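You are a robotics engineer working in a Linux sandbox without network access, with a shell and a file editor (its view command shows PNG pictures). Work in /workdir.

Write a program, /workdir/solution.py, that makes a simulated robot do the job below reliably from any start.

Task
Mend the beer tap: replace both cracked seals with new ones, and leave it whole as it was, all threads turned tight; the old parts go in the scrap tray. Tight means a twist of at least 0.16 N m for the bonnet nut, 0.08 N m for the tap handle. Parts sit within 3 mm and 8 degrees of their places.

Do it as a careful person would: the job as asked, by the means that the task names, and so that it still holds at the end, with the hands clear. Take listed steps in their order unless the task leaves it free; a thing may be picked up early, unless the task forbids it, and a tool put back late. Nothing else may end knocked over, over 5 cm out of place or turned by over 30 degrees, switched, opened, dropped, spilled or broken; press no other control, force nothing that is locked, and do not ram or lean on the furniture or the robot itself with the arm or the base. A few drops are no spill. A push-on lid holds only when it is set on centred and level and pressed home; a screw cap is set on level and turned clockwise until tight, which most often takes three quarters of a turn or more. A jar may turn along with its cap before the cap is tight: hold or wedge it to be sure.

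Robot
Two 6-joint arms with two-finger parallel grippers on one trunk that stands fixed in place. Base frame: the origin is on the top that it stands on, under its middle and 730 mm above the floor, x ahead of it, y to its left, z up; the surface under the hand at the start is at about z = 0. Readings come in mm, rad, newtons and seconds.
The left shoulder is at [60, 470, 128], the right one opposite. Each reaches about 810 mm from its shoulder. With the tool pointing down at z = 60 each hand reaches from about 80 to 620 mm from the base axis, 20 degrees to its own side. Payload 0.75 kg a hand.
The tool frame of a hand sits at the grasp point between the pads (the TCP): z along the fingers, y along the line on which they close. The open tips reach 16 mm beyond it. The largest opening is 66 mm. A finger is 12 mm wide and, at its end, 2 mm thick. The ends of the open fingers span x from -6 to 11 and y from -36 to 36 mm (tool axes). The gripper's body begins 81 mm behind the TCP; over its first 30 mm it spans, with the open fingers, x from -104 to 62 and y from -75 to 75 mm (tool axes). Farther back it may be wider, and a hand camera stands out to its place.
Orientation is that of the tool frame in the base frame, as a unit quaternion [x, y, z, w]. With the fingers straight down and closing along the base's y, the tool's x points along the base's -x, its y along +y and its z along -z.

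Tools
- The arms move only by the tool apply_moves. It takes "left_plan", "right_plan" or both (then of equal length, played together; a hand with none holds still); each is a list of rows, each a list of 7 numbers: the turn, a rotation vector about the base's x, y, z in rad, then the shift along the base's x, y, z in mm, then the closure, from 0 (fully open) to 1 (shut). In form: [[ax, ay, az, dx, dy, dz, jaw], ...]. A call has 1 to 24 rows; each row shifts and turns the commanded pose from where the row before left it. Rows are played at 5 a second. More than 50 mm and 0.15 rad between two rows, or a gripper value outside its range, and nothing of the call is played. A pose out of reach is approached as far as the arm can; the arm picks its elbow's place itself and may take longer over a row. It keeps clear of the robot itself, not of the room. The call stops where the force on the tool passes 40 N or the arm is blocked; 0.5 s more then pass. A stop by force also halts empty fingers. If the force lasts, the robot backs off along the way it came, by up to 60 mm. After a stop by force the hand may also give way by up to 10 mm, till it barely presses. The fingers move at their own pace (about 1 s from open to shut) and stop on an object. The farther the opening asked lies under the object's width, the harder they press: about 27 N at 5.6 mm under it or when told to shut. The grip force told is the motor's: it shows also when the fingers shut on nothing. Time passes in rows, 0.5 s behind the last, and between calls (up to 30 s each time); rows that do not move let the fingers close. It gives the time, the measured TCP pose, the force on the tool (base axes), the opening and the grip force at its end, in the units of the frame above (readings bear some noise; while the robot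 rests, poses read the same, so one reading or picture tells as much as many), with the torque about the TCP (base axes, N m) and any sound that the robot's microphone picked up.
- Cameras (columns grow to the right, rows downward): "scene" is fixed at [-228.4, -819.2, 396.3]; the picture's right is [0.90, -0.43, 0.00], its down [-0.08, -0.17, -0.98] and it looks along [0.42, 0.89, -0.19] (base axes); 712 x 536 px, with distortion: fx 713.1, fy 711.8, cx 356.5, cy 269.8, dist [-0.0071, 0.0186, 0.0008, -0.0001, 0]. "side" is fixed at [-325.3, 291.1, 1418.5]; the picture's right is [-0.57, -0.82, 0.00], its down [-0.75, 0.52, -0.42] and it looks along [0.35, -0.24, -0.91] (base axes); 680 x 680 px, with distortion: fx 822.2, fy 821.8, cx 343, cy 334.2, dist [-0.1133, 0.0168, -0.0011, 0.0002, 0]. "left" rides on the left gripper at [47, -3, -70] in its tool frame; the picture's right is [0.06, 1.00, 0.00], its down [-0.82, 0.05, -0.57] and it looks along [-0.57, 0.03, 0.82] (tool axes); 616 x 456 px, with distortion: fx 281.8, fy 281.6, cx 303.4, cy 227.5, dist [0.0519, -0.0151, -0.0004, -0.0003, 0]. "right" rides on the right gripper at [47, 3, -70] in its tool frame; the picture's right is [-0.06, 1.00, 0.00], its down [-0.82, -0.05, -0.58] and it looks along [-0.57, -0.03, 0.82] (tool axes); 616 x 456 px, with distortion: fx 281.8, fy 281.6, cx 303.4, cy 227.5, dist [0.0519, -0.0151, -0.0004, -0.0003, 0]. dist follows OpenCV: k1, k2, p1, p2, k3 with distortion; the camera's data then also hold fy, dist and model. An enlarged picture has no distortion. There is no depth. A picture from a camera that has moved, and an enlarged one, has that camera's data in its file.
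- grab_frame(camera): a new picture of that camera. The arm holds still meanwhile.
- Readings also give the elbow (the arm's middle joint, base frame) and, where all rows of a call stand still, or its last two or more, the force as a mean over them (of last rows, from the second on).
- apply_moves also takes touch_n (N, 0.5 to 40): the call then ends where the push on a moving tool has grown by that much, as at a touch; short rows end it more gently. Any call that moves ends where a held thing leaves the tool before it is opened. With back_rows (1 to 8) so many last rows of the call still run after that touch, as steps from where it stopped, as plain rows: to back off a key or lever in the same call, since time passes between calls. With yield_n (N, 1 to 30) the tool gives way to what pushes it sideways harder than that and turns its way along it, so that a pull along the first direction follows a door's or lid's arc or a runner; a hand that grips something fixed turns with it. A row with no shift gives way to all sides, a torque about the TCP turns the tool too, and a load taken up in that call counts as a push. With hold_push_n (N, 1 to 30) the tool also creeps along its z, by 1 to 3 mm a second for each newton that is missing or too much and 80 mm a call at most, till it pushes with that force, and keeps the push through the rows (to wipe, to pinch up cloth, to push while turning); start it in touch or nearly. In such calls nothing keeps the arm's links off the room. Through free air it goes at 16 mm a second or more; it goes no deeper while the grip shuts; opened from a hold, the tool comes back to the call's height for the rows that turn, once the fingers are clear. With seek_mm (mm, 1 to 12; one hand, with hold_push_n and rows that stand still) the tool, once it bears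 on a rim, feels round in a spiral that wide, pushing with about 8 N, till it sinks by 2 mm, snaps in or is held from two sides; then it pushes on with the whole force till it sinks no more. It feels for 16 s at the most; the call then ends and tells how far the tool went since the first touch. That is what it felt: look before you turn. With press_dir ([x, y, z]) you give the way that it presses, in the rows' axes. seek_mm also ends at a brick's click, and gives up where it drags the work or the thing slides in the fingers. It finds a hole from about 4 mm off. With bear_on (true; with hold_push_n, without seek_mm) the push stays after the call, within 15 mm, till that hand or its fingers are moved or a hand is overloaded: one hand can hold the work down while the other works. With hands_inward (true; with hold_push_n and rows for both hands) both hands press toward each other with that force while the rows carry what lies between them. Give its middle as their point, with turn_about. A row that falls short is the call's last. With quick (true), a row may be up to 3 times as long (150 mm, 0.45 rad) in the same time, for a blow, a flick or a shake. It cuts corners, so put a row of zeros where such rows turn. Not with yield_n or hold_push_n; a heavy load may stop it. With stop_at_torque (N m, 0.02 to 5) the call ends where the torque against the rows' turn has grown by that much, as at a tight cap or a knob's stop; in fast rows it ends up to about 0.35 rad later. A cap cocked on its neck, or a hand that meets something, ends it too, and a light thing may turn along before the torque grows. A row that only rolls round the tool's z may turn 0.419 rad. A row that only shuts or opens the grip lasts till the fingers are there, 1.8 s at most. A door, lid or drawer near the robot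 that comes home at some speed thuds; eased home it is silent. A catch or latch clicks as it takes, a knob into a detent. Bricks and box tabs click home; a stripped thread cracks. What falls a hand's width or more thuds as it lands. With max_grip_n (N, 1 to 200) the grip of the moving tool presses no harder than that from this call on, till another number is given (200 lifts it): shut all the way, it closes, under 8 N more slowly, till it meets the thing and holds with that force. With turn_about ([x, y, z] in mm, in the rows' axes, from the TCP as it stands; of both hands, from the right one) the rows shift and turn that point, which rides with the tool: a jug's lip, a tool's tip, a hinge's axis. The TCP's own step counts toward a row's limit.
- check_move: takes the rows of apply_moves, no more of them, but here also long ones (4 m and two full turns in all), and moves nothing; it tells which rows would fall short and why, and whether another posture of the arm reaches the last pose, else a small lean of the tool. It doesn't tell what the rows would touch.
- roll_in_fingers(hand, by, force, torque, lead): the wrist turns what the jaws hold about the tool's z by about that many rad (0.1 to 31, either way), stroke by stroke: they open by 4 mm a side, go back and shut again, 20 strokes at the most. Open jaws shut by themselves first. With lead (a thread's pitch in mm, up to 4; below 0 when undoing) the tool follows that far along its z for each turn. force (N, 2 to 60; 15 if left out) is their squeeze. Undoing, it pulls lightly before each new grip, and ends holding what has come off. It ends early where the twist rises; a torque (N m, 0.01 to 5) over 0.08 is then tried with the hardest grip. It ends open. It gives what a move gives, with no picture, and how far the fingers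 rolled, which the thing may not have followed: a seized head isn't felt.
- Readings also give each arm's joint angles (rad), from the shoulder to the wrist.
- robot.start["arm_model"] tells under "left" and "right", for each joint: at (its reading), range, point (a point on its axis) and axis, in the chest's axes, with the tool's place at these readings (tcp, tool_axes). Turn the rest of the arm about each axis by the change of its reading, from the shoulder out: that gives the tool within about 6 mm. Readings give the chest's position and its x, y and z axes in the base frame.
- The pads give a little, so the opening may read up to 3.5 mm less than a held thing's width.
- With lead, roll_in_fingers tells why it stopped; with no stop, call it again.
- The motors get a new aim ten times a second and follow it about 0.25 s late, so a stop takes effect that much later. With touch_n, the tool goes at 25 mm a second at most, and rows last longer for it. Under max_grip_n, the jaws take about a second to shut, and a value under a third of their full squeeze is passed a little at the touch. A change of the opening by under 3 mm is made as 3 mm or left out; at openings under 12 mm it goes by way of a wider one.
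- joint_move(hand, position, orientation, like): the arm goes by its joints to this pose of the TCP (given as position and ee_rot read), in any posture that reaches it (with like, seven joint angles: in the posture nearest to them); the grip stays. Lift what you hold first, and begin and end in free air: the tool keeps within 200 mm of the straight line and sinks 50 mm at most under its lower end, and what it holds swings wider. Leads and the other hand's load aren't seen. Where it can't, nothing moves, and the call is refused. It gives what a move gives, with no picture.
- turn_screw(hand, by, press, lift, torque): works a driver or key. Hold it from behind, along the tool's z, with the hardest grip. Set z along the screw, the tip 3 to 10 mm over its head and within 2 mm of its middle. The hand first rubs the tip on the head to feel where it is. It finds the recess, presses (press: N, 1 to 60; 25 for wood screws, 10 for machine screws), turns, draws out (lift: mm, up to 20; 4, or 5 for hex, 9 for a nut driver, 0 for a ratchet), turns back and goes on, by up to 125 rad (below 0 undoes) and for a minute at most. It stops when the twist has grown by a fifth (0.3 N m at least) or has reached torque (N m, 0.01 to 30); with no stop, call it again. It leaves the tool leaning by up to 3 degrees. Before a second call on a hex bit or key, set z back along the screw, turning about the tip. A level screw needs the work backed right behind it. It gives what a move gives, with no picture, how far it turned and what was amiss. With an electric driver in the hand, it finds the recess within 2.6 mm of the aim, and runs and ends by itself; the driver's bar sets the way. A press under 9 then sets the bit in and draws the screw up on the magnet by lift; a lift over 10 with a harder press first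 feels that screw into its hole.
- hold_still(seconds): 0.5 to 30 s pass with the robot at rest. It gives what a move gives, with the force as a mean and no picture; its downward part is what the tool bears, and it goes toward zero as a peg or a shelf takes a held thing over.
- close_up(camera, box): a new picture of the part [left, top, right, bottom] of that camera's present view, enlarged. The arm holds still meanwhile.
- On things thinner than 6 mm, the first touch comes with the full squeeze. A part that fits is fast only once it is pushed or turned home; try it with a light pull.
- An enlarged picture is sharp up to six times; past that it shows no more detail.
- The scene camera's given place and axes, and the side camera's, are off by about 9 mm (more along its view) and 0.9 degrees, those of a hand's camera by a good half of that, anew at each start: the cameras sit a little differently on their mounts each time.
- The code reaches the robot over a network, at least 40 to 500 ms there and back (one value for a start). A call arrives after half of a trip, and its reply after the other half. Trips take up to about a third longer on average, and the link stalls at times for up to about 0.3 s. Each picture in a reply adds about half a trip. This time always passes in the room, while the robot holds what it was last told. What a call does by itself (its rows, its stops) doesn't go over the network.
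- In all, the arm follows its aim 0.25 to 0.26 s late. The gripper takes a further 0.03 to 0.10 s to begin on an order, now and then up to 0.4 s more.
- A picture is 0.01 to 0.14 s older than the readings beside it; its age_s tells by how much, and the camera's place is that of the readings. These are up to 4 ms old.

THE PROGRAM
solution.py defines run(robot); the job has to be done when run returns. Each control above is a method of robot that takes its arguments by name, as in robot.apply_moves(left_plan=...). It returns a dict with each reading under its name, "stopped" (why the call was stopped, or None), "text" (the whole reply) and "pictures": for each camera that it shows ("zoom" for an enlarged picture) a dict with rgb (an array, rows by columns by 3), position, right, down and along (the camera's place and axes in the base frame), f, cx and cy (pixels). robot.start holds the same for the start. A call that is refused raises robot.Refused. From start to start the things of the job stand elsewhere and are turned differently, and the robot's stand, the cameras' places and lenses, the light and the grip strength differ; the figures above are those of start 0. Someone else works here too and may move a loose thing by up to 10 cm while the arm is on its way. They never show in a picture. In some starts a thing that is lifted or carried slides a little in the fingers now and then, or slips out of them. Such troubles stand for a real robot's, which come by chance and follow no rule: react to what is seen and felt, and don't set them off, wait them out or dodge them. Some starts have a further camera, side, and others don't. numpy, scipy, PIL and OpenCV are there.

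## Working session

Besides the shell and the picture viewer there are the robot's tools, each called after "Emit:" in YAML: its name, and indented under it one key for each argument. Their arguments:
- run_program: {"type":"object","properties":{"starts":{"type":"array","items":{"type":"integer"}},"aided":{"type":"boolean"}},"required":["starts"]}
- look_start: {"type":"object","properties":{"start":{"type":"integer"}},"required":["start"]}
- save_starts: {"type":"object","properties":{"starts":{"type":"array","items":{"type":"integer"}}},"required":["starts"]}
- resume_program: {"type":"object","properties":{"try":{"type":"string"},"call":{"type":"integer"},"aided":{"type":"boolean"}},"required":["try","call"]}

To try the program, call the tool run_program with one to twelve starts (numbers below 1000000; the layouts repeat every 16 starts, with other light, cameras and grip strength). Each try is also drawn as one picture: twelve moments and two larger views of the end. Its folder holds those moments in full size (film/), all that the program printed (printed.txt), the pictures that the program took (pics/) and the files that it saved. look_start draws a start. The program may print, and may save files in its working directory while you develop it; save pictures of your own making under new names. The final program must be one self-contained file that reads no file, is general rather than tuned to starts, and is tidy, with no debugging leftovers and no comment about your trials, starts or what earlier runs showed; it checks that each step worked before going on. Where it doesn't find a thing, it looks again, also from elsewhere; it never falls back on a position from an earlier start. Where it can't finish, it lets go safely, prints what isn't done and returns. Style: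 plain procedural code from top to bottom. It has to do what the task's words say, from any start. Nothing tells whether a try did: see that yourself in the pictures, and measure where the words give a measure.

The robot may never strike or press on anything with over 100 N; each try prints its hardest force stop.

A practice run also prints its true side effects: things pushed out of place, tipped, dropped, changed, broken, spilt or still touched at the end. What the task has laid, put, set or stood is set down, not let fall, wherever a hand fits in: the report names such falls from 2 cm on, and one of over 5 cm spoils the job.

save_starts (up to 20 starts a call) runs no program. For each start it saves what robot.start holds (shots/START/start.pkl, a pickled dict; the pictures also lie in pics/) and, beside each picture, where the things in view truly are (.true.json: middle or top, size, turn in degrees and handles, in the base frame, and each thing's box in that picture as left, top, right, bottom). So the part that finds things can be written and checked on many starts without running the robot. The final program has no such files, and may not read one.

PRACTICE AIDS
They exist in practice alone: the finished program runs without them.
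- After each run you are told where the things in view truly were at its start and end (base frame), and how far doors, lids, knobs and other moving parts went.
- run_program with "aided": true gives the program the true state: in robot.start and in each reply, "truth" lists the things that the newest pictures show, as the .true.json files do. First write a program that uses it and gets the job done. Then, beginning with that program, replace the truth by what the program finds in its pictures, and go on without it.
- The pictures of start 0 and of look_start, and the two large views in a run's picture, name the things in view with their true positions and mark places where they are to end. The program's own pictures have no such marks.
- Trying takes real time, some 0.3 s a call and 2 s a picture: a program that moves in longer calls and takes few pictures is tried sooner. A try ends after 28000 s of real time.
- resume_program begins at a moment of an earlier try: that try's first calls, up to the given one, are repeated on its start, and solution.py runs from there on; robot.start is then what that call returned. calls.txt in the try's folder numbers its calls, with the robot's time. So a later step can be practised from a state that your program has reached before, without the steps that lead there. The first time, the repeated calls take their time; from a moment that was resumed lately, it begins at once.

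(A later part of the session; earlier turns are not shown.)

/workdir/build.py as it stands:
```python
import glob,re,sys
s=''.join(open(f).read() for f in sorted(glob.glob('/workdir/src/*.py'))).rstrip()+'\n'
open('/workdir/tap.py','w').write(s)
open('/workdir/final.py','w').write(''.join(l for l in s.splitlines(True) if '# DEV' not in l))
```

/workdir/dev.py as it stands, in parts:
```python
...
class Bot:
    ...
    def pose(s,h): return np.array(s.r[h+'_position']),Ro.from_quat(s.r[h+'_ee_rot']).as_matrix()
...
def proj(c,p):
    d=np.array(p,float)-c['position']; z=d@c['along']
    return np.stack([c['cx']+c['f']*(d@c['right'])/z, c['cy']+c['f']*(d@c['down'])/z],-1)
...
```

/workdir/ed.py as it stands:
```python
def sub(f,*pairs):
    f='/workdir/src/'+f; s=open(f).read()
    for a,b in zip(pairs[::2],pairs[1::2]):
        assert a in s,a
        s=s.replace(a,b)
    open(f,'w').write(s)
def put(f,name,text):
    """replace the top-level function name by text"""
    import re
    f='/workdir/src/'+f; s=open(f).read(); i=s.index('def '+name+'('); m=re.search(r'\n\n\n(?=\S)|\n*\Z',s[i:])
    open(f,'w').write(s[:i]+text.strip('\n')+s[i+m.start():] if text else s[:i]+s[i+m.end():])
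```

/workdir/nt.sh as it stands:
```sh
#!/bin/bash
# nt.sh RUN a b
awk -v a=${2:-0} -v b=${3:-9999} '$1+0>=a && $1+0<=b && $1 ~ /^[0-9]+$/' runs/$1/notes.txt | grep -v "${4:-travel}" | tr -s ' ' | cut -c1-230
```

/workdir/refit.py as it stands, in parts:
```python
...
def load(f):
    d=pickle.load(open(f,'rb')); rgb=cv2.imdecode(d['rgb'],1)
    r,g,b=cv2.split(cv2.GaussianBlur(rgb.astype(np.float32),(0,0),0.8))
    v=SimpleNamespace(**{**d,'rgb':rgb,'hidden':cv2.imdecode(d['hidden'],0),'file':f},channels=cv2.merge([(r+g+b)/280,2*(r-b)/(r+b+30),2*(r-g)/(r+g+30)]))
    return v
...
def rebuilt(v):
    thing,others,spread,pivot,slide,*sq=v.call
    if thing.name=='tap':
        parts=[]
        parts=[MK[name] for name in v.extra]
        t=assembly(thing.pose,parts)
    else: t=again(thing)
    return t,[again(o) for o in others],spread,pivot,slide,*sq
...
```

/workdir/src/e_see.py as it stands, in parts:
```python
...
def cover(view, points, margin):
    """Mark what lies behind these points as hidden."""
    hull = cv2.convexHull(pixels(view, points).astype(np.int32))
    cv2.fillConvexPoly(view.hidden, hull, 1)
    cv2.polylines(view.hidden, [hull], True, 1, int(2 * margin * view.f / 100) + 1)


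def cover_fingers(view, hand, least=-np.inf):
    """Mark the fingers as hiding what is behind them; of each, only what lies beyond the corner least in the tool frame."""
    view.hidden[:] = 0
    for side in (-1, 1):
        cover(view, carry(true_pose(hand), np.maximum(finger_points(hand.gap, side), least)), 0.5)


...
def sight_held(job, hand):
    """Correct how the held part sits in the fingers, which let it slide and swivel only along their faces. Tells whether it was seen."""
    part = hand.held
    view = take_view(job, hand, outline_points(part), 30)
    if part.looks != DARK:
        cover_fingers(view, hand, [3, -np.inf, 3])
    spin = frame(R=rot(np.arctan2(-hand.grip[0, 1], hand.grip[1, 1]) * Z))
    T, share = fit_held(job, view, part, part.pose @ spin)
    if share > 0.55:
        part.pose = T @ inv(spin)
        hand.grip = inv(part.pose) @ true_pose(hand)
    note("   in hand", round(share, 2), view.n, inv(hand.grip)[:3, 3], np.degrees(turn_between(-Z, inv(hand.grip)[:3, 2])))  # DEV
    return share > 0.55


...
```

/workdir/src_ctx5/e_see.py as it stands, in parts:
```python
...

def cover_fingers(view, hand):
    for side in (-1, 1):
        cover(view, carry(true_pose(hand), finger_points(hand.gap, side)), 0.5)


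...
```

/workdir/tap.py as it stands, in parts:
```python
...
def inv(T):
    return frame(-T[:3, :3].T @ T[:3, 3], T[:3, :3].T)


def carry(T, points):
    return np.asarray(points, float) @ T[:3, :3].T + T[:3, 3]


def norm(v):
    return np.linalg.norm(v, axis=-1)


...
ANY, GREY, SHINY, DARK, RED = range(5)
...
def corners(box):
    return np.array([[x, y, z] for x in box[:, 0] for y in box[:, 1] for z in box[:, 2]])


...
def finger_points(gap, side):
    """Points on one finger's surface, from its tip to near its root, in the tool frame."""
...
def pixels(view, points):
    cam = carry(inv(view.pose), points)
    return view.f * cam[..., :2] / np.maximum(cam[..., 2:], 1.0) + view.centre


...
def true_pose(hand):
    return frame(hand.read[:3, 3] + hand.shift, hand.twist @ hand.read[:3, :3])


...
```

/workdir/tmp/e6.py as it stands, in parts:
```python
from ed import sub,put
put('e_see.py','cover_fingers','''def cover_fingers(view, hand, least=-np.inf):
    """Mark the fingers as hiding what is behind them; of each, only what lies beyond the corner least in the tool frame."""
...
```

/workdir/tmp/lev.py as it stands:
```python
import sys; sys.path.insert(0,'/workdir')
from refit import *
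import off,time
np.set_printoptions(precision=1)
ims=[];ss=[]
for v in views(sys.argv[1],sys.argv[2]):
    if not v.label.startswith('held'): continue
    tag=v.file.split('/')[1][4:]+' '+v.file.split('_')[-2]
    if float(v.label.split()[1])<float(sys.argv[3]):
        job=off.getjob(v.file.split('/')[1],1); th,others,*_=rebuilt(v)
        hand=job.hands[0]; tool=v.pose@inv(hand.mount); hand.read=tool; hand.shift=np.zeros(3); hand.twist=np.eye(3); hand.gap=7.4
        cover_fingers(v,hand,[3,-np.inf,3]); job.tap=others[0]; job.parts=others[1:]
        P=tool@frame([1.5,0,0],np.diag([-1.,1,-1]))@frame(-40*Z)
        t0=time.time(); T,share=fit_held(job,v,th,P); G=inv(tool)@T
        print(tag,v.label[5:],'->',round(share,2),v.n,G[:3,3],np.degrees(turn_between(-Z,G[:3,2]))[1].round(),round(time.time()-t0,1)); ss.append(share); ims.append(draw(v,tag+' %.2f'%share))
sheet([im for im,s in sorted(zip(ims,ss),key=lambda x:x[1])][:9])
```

View /workdir/tmp/m.png

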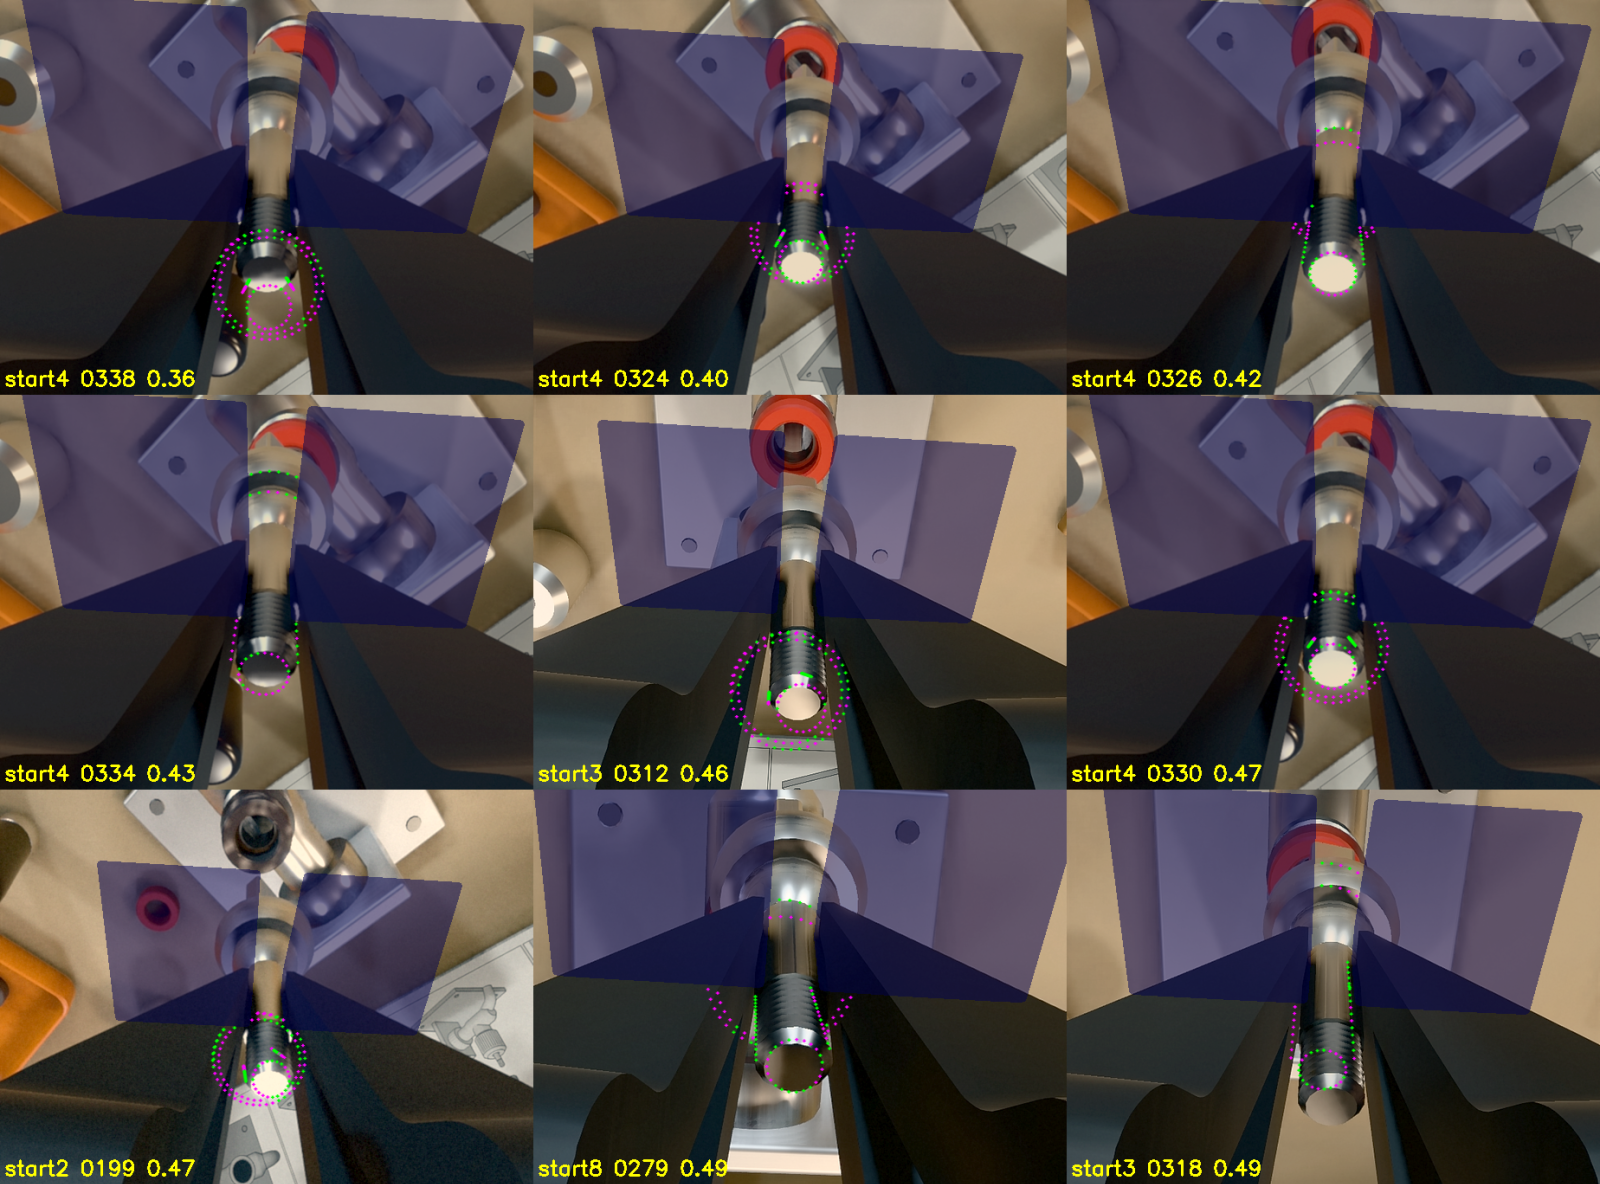

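```bash
cd /workdir; cat > tmp/e7.py <<'E'
from ed import sub,put
put('e_see.py','cover_fingers','''def cover_fingers(view, hand):
    for side in (-1, 1):
        cover(view, carry(true_pose(hand), finger_points(hand.gap, side)), 0.5)
''')
put('e_see.py','cover','''def cover(view, points, margin, hidden=1):
    """Mark the part of a view that these points span as hidden, or as not hidden."""
    hull = cv2.convexHull(pixels(view, points).astype(np.int32))
    cv2.fillConvexPoly(view.hidden, hull, hidden)
    cv2.polylines(view.hidden, [hull], True, hidden, int(2 * margin * view.f / 100) + 1)
''')
sub('e_see.py','''    if part.looks != DARK:
        cover_fingers(view, hand, [3, -np.inf, 3])''','''    if part is job.lever:
        cover(view, carry(true_pose(hand), corners(np.array([[-8, -3.3, -22], [6, 3.3, 0]]))), 0, 0)''')
E
python tmp/e7.py; python build.py; sed -i 's/cover_fingers(v,hand,\[3,-np.inf,3\])/cover(v,carry(tool,corners(np.array([[-8,-3.3,-22],[6,3.3,0]]))),0,0)/' tmp/lev.py; python tmp/lev.py '05[14]_start*/view*' lever 0.87
```

```text
start0 0202 0.44 -> 0.84 1 [ 2.  -0.  39.8] -1.0 0.1
start1 0281 0.47 -> 0.82 1 [ 1.   0.1 39.4] -0.0 0.1
start1 0284 0.80 -> 0.93 1 [ 1.1  0.1 38.9] -0.0 0.1
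start9 0227 0.85 -> 0.82 7 [ 6.4 -0.  40.5] 8.0 0.6
start9 0296 0.84 -> 0.81 7 [ 6.4  0.1 40.6] 8.0 0.6
start1 0200 0.49 -> 0.83 1 [ 1.8 -0.  38.4] 0.0 0.1
start1 0295 0.80 -> 0.9 1 [ 1.9  0.2 38. ] -0.0 0.1
start10 0202 0.85 -> 0.72 7 [ 1.  -0.  39.1] -1.0 0.6
start2 0199 0.64 -> 0.85 7 [ 5.5 -0.1 38.9] 6.0 0.6
start2 0261 0.44 -> 0.89 7 [ 5.7  0.1 38.8] 6.0 0.6
start2 0265 0.44 -> 0.92 7 [ 5.7  0.1 38.8] 6.0 0.6
start2 0269 0.41 -> 0.88 7 [ 5.6  0.2 40.8] 8.0 0.6
start2 0273 0.40 -> 0.89 7 [ 5.6  0.1 38.8] 6.0 0.6
start2 0277 0.43 -> 0.84 7 [ 5.6  0.2 38.7] 6.0 0.7
start3 0312 0.41 -> 0.83 7 [ 2.3 -0.1 34. ] 3.0 0.7
start3 0315 0.52 -> 0.9 7 [ 2.2  0.  34.1] 3.0 0.7
start3 0318 0.51 -> 0.83 7 [ 2.3  0.1 34.2] 3.0 0.7
start3 0321 0.45 -> 0.84 7 [ 2.2  0.1 34.5] 3.0 0.7
start4 0203 0.40 -> 0.66 7 [ 5.3  0.1 38.9] 11.0 0.6
start4 0307 0.39 -> 0.86 7 [ 5.1  0.1 38.8] 7.0 0.6
start4 0310 0.51 -> 0.84 7 [ 5.1  0.1 38.7] 6.0 0.7
start4 0324 0.53 -> 0.84 7 [ 3.9  0.  46.3] 6.0 0.7
start4 0326 0.39 -> 0.83 7 [ 3.9  0.  46.3] 6.0 0.7
start4 0330 0.42 -> 0.85 7 [ 3.9  0.1 46.2] 6.0 0.7
start4 0334 0.38 -> 0.83 7 [ 3.9  0.1 46.2] 6.0 0.7
start4 0338 0.42 -> 0.84 1 [ 4.1  0.  43.5] 4.0 0.1
start5 0218 0.46 -> 0.91 1 [ 1.3 -0.2 39.4] -1.0 0.1
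start8 0193 0.49 -> 0.88 1 [ 1.5 -0.1 38.2] -1.0 0.1
start8 0279 0.49 -> 0.86 1 [ 1.3  0.2 38.3] -1.0 0.1
start8 0283 0.42 -> 0.91 1 [ 1.2  0.2 38.5] -1.0 0.1
start9 0268 0.86 -> 0.81 7 [ 6.4  0.1 42.1] 10.0 0.6
```

View /workdir/tmp/m.png

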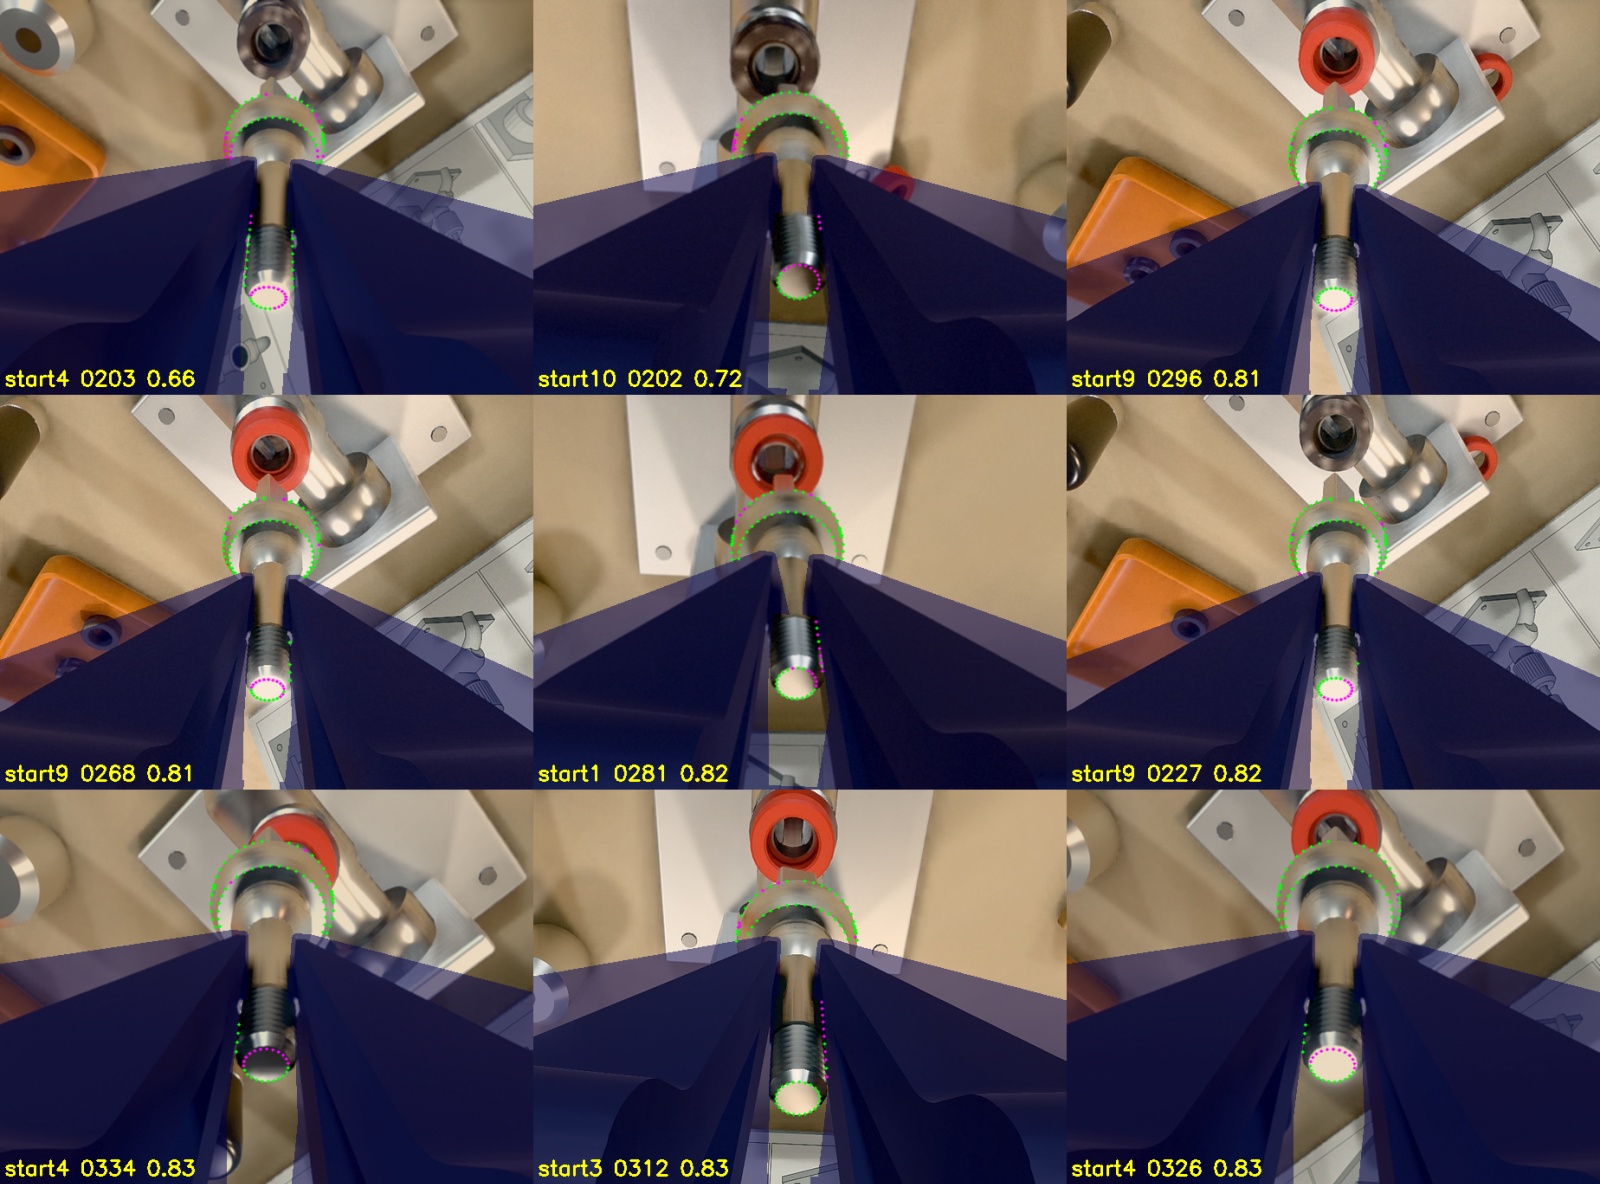

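```bash
cd /workdir; ./nt.sh 054_start3 286 346 'travel|settled' | cut -c1-150; python - <<'E'
import pickle
L=pickle.load(open('runs/054_start3/log.pkl','rb'))
for i in list(range(296,313))+list(range(322,346,2)):
    r=L[i][2]; print(i,r.get('left_position'),[(t['name'][:5],t['centre'],t['yaw'],t['tilt']) for t in r.get('truth',[]) if t['name'] in('tap lever','new seal') and t['centre'][2]>6])
E
```

```text
287 tap right 0.92 284 [0.1 -0.2 -0.2] [-0.1 -0.1 -0.1]
288 part lower new seal 0.73 [-0.0 -0.4 -0.2] [-0.0 1.3 0.0]
288 TRUTH [(w seal,175,0,93,-23,0),( lever,232,353,169,-87,2),(w seal,81,6,5,-64,0),(et nut,265,-119,20,-131,0),(handle,175,-119,35,-176,0)]
288 == 8 put the lever back
288 travel right [230.0 -360.0 200.0] via [132.8 200.0] merit -0.95
289 travel left [179.0 10.3 182.9] via [197.9 197.9] merit 0.00
291 ERR lever [0.4 0.3 -0.2] tool [-0.4 0.3 0.2]
291 settled 0 [-0.3 1.9 1.3] lag [0.7 -0.8 -1.7] elbow 0.84 [-0.4 0.0 -0.0]
292 in hand 1.00 1 [0.8 0.2 38.7] [-0.3 -0.5 0.0]
293 tap left 0.87 212 [0.7 -0.1 -0.2] [0.1 0.3 0.1]
296 ERR lever [0.9 -0.0 0.6] tool [-0.9 -0.0 -0.6]
296 settled 2 [0.1 -0.5 1.4] lag [0.2 0.6 9.2] elbow 0.91 [-0.8 -0.1 -0.1]
296 down 31 [-0.1 0.1 29.6] 0.00
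297 down 27 [0.2 -0.3 28.1] 0.10
298 down 23 [0.4 -0.0 24.6] -1.10
299 down 19 [0.0 0.8 20.8] -0.30
300 down 15 [0.3 -0.1 20.7] 2.60
301 down 11 [0.6 -0.3 20.5] 5.10
302 down 11 [0.6 0.5 20.2] -0.70
303 down 7 [2.2 -0.2 19.9] 8.40
304 down 7 [1.8 -1.7 18.8] 6.10
305 down 7 [1.8 -1.4 17.4] 5.10
307 down 7 [2.6 -1.8 16.3] 1.90
308 down 3 [2.3 -1.3 15.8] 7.10
310 TROUBLE the lever doesn't go down into its place
312 in hand 0.41 5 [0.8 0.2 38.7] [-0.3 -0.5 0.0]
312 travel left [179.2 10.4 182.3] via [196.2 182.3] merit 0.00
314 ERR lever [2.0 0.5 -4.1] tool [-2.0 0.6 4.1]
314 settled 0 [0.1 0.5 -2.7] lag [0.2 0.8 7.5] elbow 0.86 [-0.1 0.1 -0.3]
315 in hand 0.52 5 [-3.2 -0.8 39.3] [0.4 -9.6 0.0]
315 travel left [181.5 10.8 182.9] via [184.9 182.9] merit 0.00
317 ERR lever [3.1 -0.7 -4.4] tool [-3.8 -0.7 3.8]
317 settled 0 [-0.0 -0.2 -4.5] lag [0.2 0.7 4.0] elbow 0.77 [-0.1 0.0 0.0]
318 in hand 0.51 5 [-6.2 0.3 39.1] [-0.4 -19.3 0.0]
318 travel left [185.2 10.1 182.6] via [186.1 182.6] merit 0.00
320 ERR lever [3.2 0.2 -5.4] tool [-4.8 0.3 4.0]
320 settled 0 [0.8 -0.2 -1.5] lag [0.6 0.6 3.3] elbow 0.72 [0.1 0.0 0.0]
321 in hand 0.45 5 [-2.3 -1.0 41.0] [0.3 -17.9 0.0]
322 tap left 0.87 104 [0.3 0.1 -0.8] [1.2 -0.2 0.6]
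324 ERR lever [-0.7 -1.0 -6.1] tool [-1.2 -1.1 6.0]
324 settled 1 [-0.2 -0.2 0.1] lag [0.1 0.5 7.2] elbow 0.77 [-0.4 -0.1 0.0]
324 down 31 [0.3 0.1 30.9] 0.00
325 down 27 [-0.1 0.2 27.5] -0.40
326 down 23 [-0.1 0.1 23.1] -1.00
327 down 19 [-0.3 0.3 20.4] -2.40
328 down 15 [-0.8 0.3 16.0] -0.40
329 down 11 [-1.0 0.3 12.6] -0.50
330 down 7 [-0.9 0.4 8.1] -0.30
331 down 3 [-1.4 0.5 4.1] -0.70
332 down 1.50 [-1.4 0.2 4.0] -1.70
333 down 0.00 [-1.7 0.8 1.5] 0.40
334 down -1.50 [-1.6 0.6 1.5] 0.60
335 down -3.00 [-1.5 0.4 1.0] 0.20
336 down -4.50 [-2.1 0.6 -1.3] -2.10
337 down -6.00 [-2.1 0.3 -2.6] 0.00
338 down -7.50 [-2.1 0.2 -2.9] 0.40
339 down -9.00 [-2.5 0.3 -5.0] -0.30
340 down -10.50 [-2.5 0.4 -5.3] 1.00
341 down -12.00 [-1.9 0.4 -5.9] 1.60
342 down -13.50 [-1.5 -0.1 -6.2] 3.40
345 tap left 0.72 233 [0.2 -0.4 -0.2] [0.0 -0.0 -0.0]
346 part lever 0.43 [0.1 -0.2 0.4] [-0.1 -0.2 0.0]
346 TRUTH [(w seal,176,0,93,10,0),( lever,220,-102,11,-163,100),(w seal,81,6,5,-64,0),(et nut,265,-119,20,-131,0),(handle,175,-119,35,-176,0)]
346 == 9 fit the upper new seal
346 ready? left inf
346 HOOK left
296 [182.0, 7.5, 169.0] [('new s', [175.0, 0.0, 93.0], -23.0, 0), ('tap l', [174.0, 0.0, 139.0], -88.0, 1)]
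297 [182.2, 7.1, 167.5] [('new s', [175.0, 0.0, 93.0], -23.0, 0), ('tap l', [174.0, 0.0, 138.0], -88.0, 1)]
298 [182.4, 7.5, 164.0] [('new s', [175.0, 0.0, 93.0], -23.0, 0), ('tap l', [174.0, 0.0, 134.0], -88.0, 1)]
299 [182.0, 8.3, 160.2] [('new s', [175.0, 0.0, 93.0], -23.0, 0), ('tap l', [174.0, 1.0, 131.0], -88.0, 1)]
300 [182.2, 7.7, 160.1] [('new s', [175.0, 0.0, 93.0], -23.0, 0), ('tap l', [174.0, 0.0, 130.0], -88.0, 1)]
301 [182.4, 8.0, 159.9] [('new s', [175.0, 0.0, 93.0], -23.0, 0), ('tap l', [174.0, 0.0, 130.0], -88.0, 0)]
302 [182.6, 8.9, 159.6] [('new s', [175.0, 0.0, 93.0], -23.0, 0), ('tap l', [174.0, 1.0, 130.0], -89.0, 1)]
303 [184.0, 8.5, 159.3] [('new s', [175.0, 0.0, 93.0], -23.0, 0), ('tap l', [175.0, 0.0, 130.0], -89.0, 3)]
304 [183.6, 7.1, 158.2] [('new s', [174.0, -1.0, 93.0], -20.0, 0), ('tap l', [175.0, -1.0, 130.0], -97.0, 5)]
305 [183.6, 7.3, 156.8] [('new s', [174.0, -1.0, 93.0], -15.0, 0), ('tap l', [175.0, -1.0, 130.0], -106.0, 5)]
306 [184.8, 4.7, 155.9] [('new s', [176.0, -1.0, 93.0], 8.0, 0), ('tap l', [177.0, -3.0, 131.0], -125.0, 1)]
307 [184.4, 6.8, 155.7] [('new s', [176.0, -1.0, 93.0], 8.0, 0), ('tap l', [177.0, -2.0, 130.0], -119.0, 2)]
308 [184.0, 7.6, 155.2] [('new s', [176.0, -1.0, 93.0], 8.0, 0), ('tap l', [177.0, -1.0, 130.0], -119.0, 2)]
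309 [175.0, 9.8, 151.3] [('new s', [176.0, -1.0, 93.0], 8.0, 0), ('tap l', [169.0, 1.0, 126.0], -157.0, 10)]
310 [185.6, 8.6, 143.1] [('new s', [176.0, -1.0, 93.0], 8.0, 0), ('tap l', [177.0, 1.0, 118.0], 173.0, 6)]
311 [185.4, 9.4, 197.9] [('new s', [176.0, 0.0, 93.0], 8.0, 0), ('tap l', [176.0, 1.0, 172.0], 171.0, 4)]
312 None [('new s', [176.0, 0.0, 93.0], 8.0, 0), ('tap l', [176.0, 1.0, 173.0], 171.0, 4)]
322 None [('new s', [176.0, 0.0, 93.0], 8.0, 0), ('tap l', [171.0, 1.0, 162.0], 172.0, 22)]
324 [191.4, 8.1, 172.1] [('new s', [176.0, 0.0, 93.0], 8.0, 0), ('tap l', [176.0, 1.0, 147.0], 171.0, 21)]
326 [191.1, 8.1, 164.3] [('new s', [176.0, 0.0, 93.0], 8.0, 0), ('tap l', [176.0, 1.0, 139.0], 171.0, 21)]
328 [190.5, 8.4, 157.2] [('new s', [176.0, 0.0, 93.0], 8.0, 0), ('tap l', [175.0, 1.0, 132.0], 171.0, 22)]
330 [190.4, 8.5, 149.3] [('new s', [176.0, 0.0, 93.0], 9.0, 0), ('tap l', [174.0, 1.0, 125.0], 169.0, 25)]
332 [189.9, 8.5, 145.2] [('new s', [176.0, 0.0, 93.0], 9.0, 0), ('tap l', [174.0, 2.0, 121.0], 168.0, 27)]
334 [189.7, 8.9, 142.7] [('new s', [176.0, 0.0, 93.0], 10.0, 0), ('tap l', [173.0, 2.0, 118.0], 167.0, 28)]
336 [189.2, 8.9, 139.9] [('new s', [176.0, 0.0, 93.0], 10.0, 0), ('tap l', [172.0, 2.0, 116.0], 167.0, 30)]
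338 [189.1, 8.5, 138.3] [('new s', [176.0, 0.0, 93.0], 10.0, 0), ('tap l', [172.0, 2.0, 115.0], 167.0, 31)]
340 [188.7, 8.7, 135.9] [('new s', [176.0, 0.0, 93.0], 10.0, 0), ('tap l', [171.0, 2.0, 112.0], 167.0, 33)]
342 [189.6, 8.6, 135.0] [('new s', [176.0, 0.0, 93.0], 10.0, 0), ('tap l', [172.0, 1.0, 112.0], 167.0, 35)]
344 [190.7, 9.4, 196.2] [('new s', [176.0, 0.0, 93.0], 10.0, 0), ('tap l', [217.0, -102.0, 11.0], -162.0, 100)]
```

```bash
cd /workdir; python - <<'E'
from refit import *
import glob,json
ims=[]
for pat in ['053_start3/view_0345*','053_start3/view_0336*','051_start3/view_0243*','051_start3/view_0303*']:
    v=load(sorted(glob.glob('runs/'+pat+'.pkl'))[0]); th,others,*_=rebuilt(v)
    tp=others[0].pose if th.name!='tap' else th.pose
    c=pixels(v,carry(tp,[0,0,90])); r=int(11*v.f/norm(v.pose[:3,3]-carry(tp,[0,0,90])))
    im=(255*(v.rgb/255.)**0.55).astype(np.uint8)[...,::-1]
    M=np.array([[300/r,0,300-c[0]*300/r],[0,300/r,300-c[1]*300/r]])
    ims.append(cv2.warpAffine(im,M,(600,600),flags=cv2.INTER_CUBIC)); print(carry(inv(tp),v.pose[:3,3]))
cv2.imwrite('tmp/m.png',np.vstack([np.hstack(ims[:2]),np.hstack(ims[2:])]))
L=pickle.load(open('runs/054_start3/log.pkl','rb'))
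print([t for t in L[0][2]['truth'] if 'lever' in t['name']]); print([t for t in L[344][2]['truth'] if 'lever' in t['name']])
E
```

```text
[-42.86  -3.13 186.16]
[  2.27 -43.42 208.91]
[-45.38  -2.28 194.88]
[-41.79  -0.58 209.08]
[{'name': 'tap lever', 'centre': [175.0, 0.0, 109.0], 'size': [23.0, 23.0, 77.0], 'yaw': -90.0, 'tilt': 0, 'foot_top_z': [71.0, 148.0]}]
[{'name': 'tap lever', 'centre': [217.0, -102.0, 11.0], 'size': [23.0, 23.0, 77.0], 'yaw': -162.0, 'tilt': 100, 'foot_top_z': [-12.0, 33.0]}]
```

View /workdir/tmp/m.png

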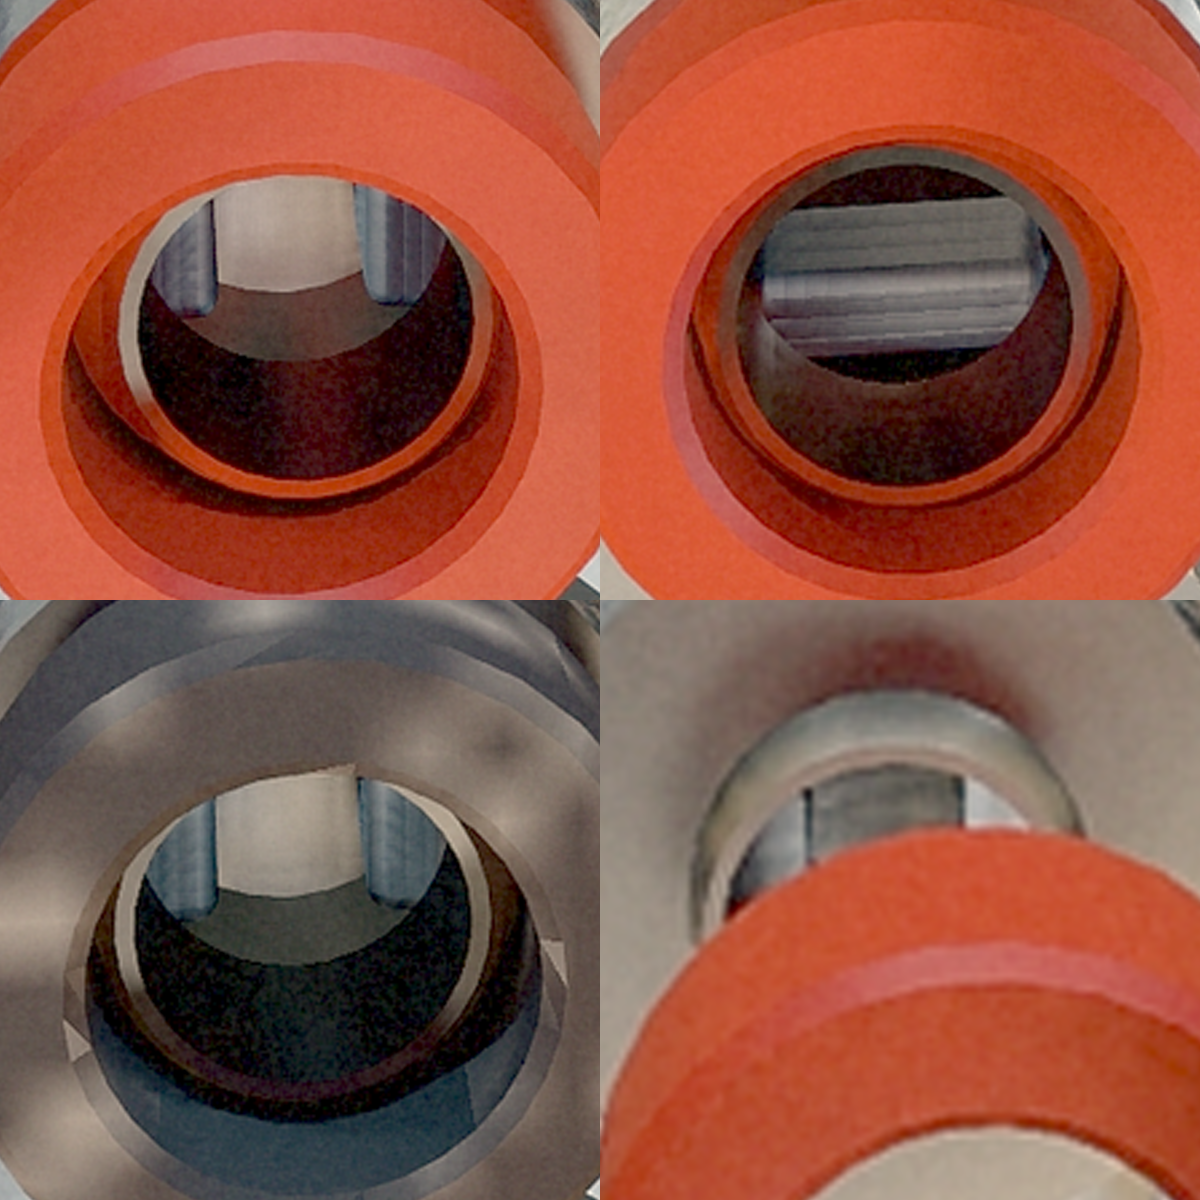

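```bash
cd /workdir; python - <<'E'
import dev,numpy as np,cv2
L=dev.load('runs/054_start3')
out=[]
for i,(n,k,r) in enumerate(L):
    if i<344: continue
    for c,p in r.get('pictures',{}).items():
        if c not in('zoom','left','right'): continue
        P=np.array([220,-102,11.]); d=(P-p['position'])@p['along']; uv=dev.proj(p,P)
        if d>30 and 30<uv[0]<590 and 30<uv[1]<300: out.append((p['f']/d,i,c,uv))
out.sort(key=lambda o:-o[0]); print([(round(o[0],1),o[1],o[2]) for o in out[:12]])
ims=[]
for s,i,c,uv in out[:6]:
    k=500/(110*s); M=np.array([[k,0,250-uv[0]*k],[0,k,250-uv[1]*k]]); ims.append(cv2.warpAffine(L[i][2]['pictures'][c]['rgb'][...,::-1],M,(500,500),flags=cv2.INTER_CUBIC))
cv2.imwrite('tmp/m.png',np.vstack([np.hstack(ims[:3]),np.hstack(ims[3:])]))
E
```

```text
[(np.float64(2.2), 352, 'zoom'), (np.float64(0.9), 383, 'zoom'), (np.float64(0.8), 392, 'zoom'), (np.float64(0.8), 381, 'zoom'), (np.float64(0.8), 422, 'zoom'), (np.float64(0.7), 420, 'zoom'), (np.float64(0.7), 390, 'zoom'), (np.float64(0.7), 418, 'zoom'), (np.float64(0.7), 416, 'zoom'), (np.float64(0.7), 379, 'zoom'), (np.float64(0.6), 388, 'zoom'), (np.float64(0.6), 409, 'zoom')]
```

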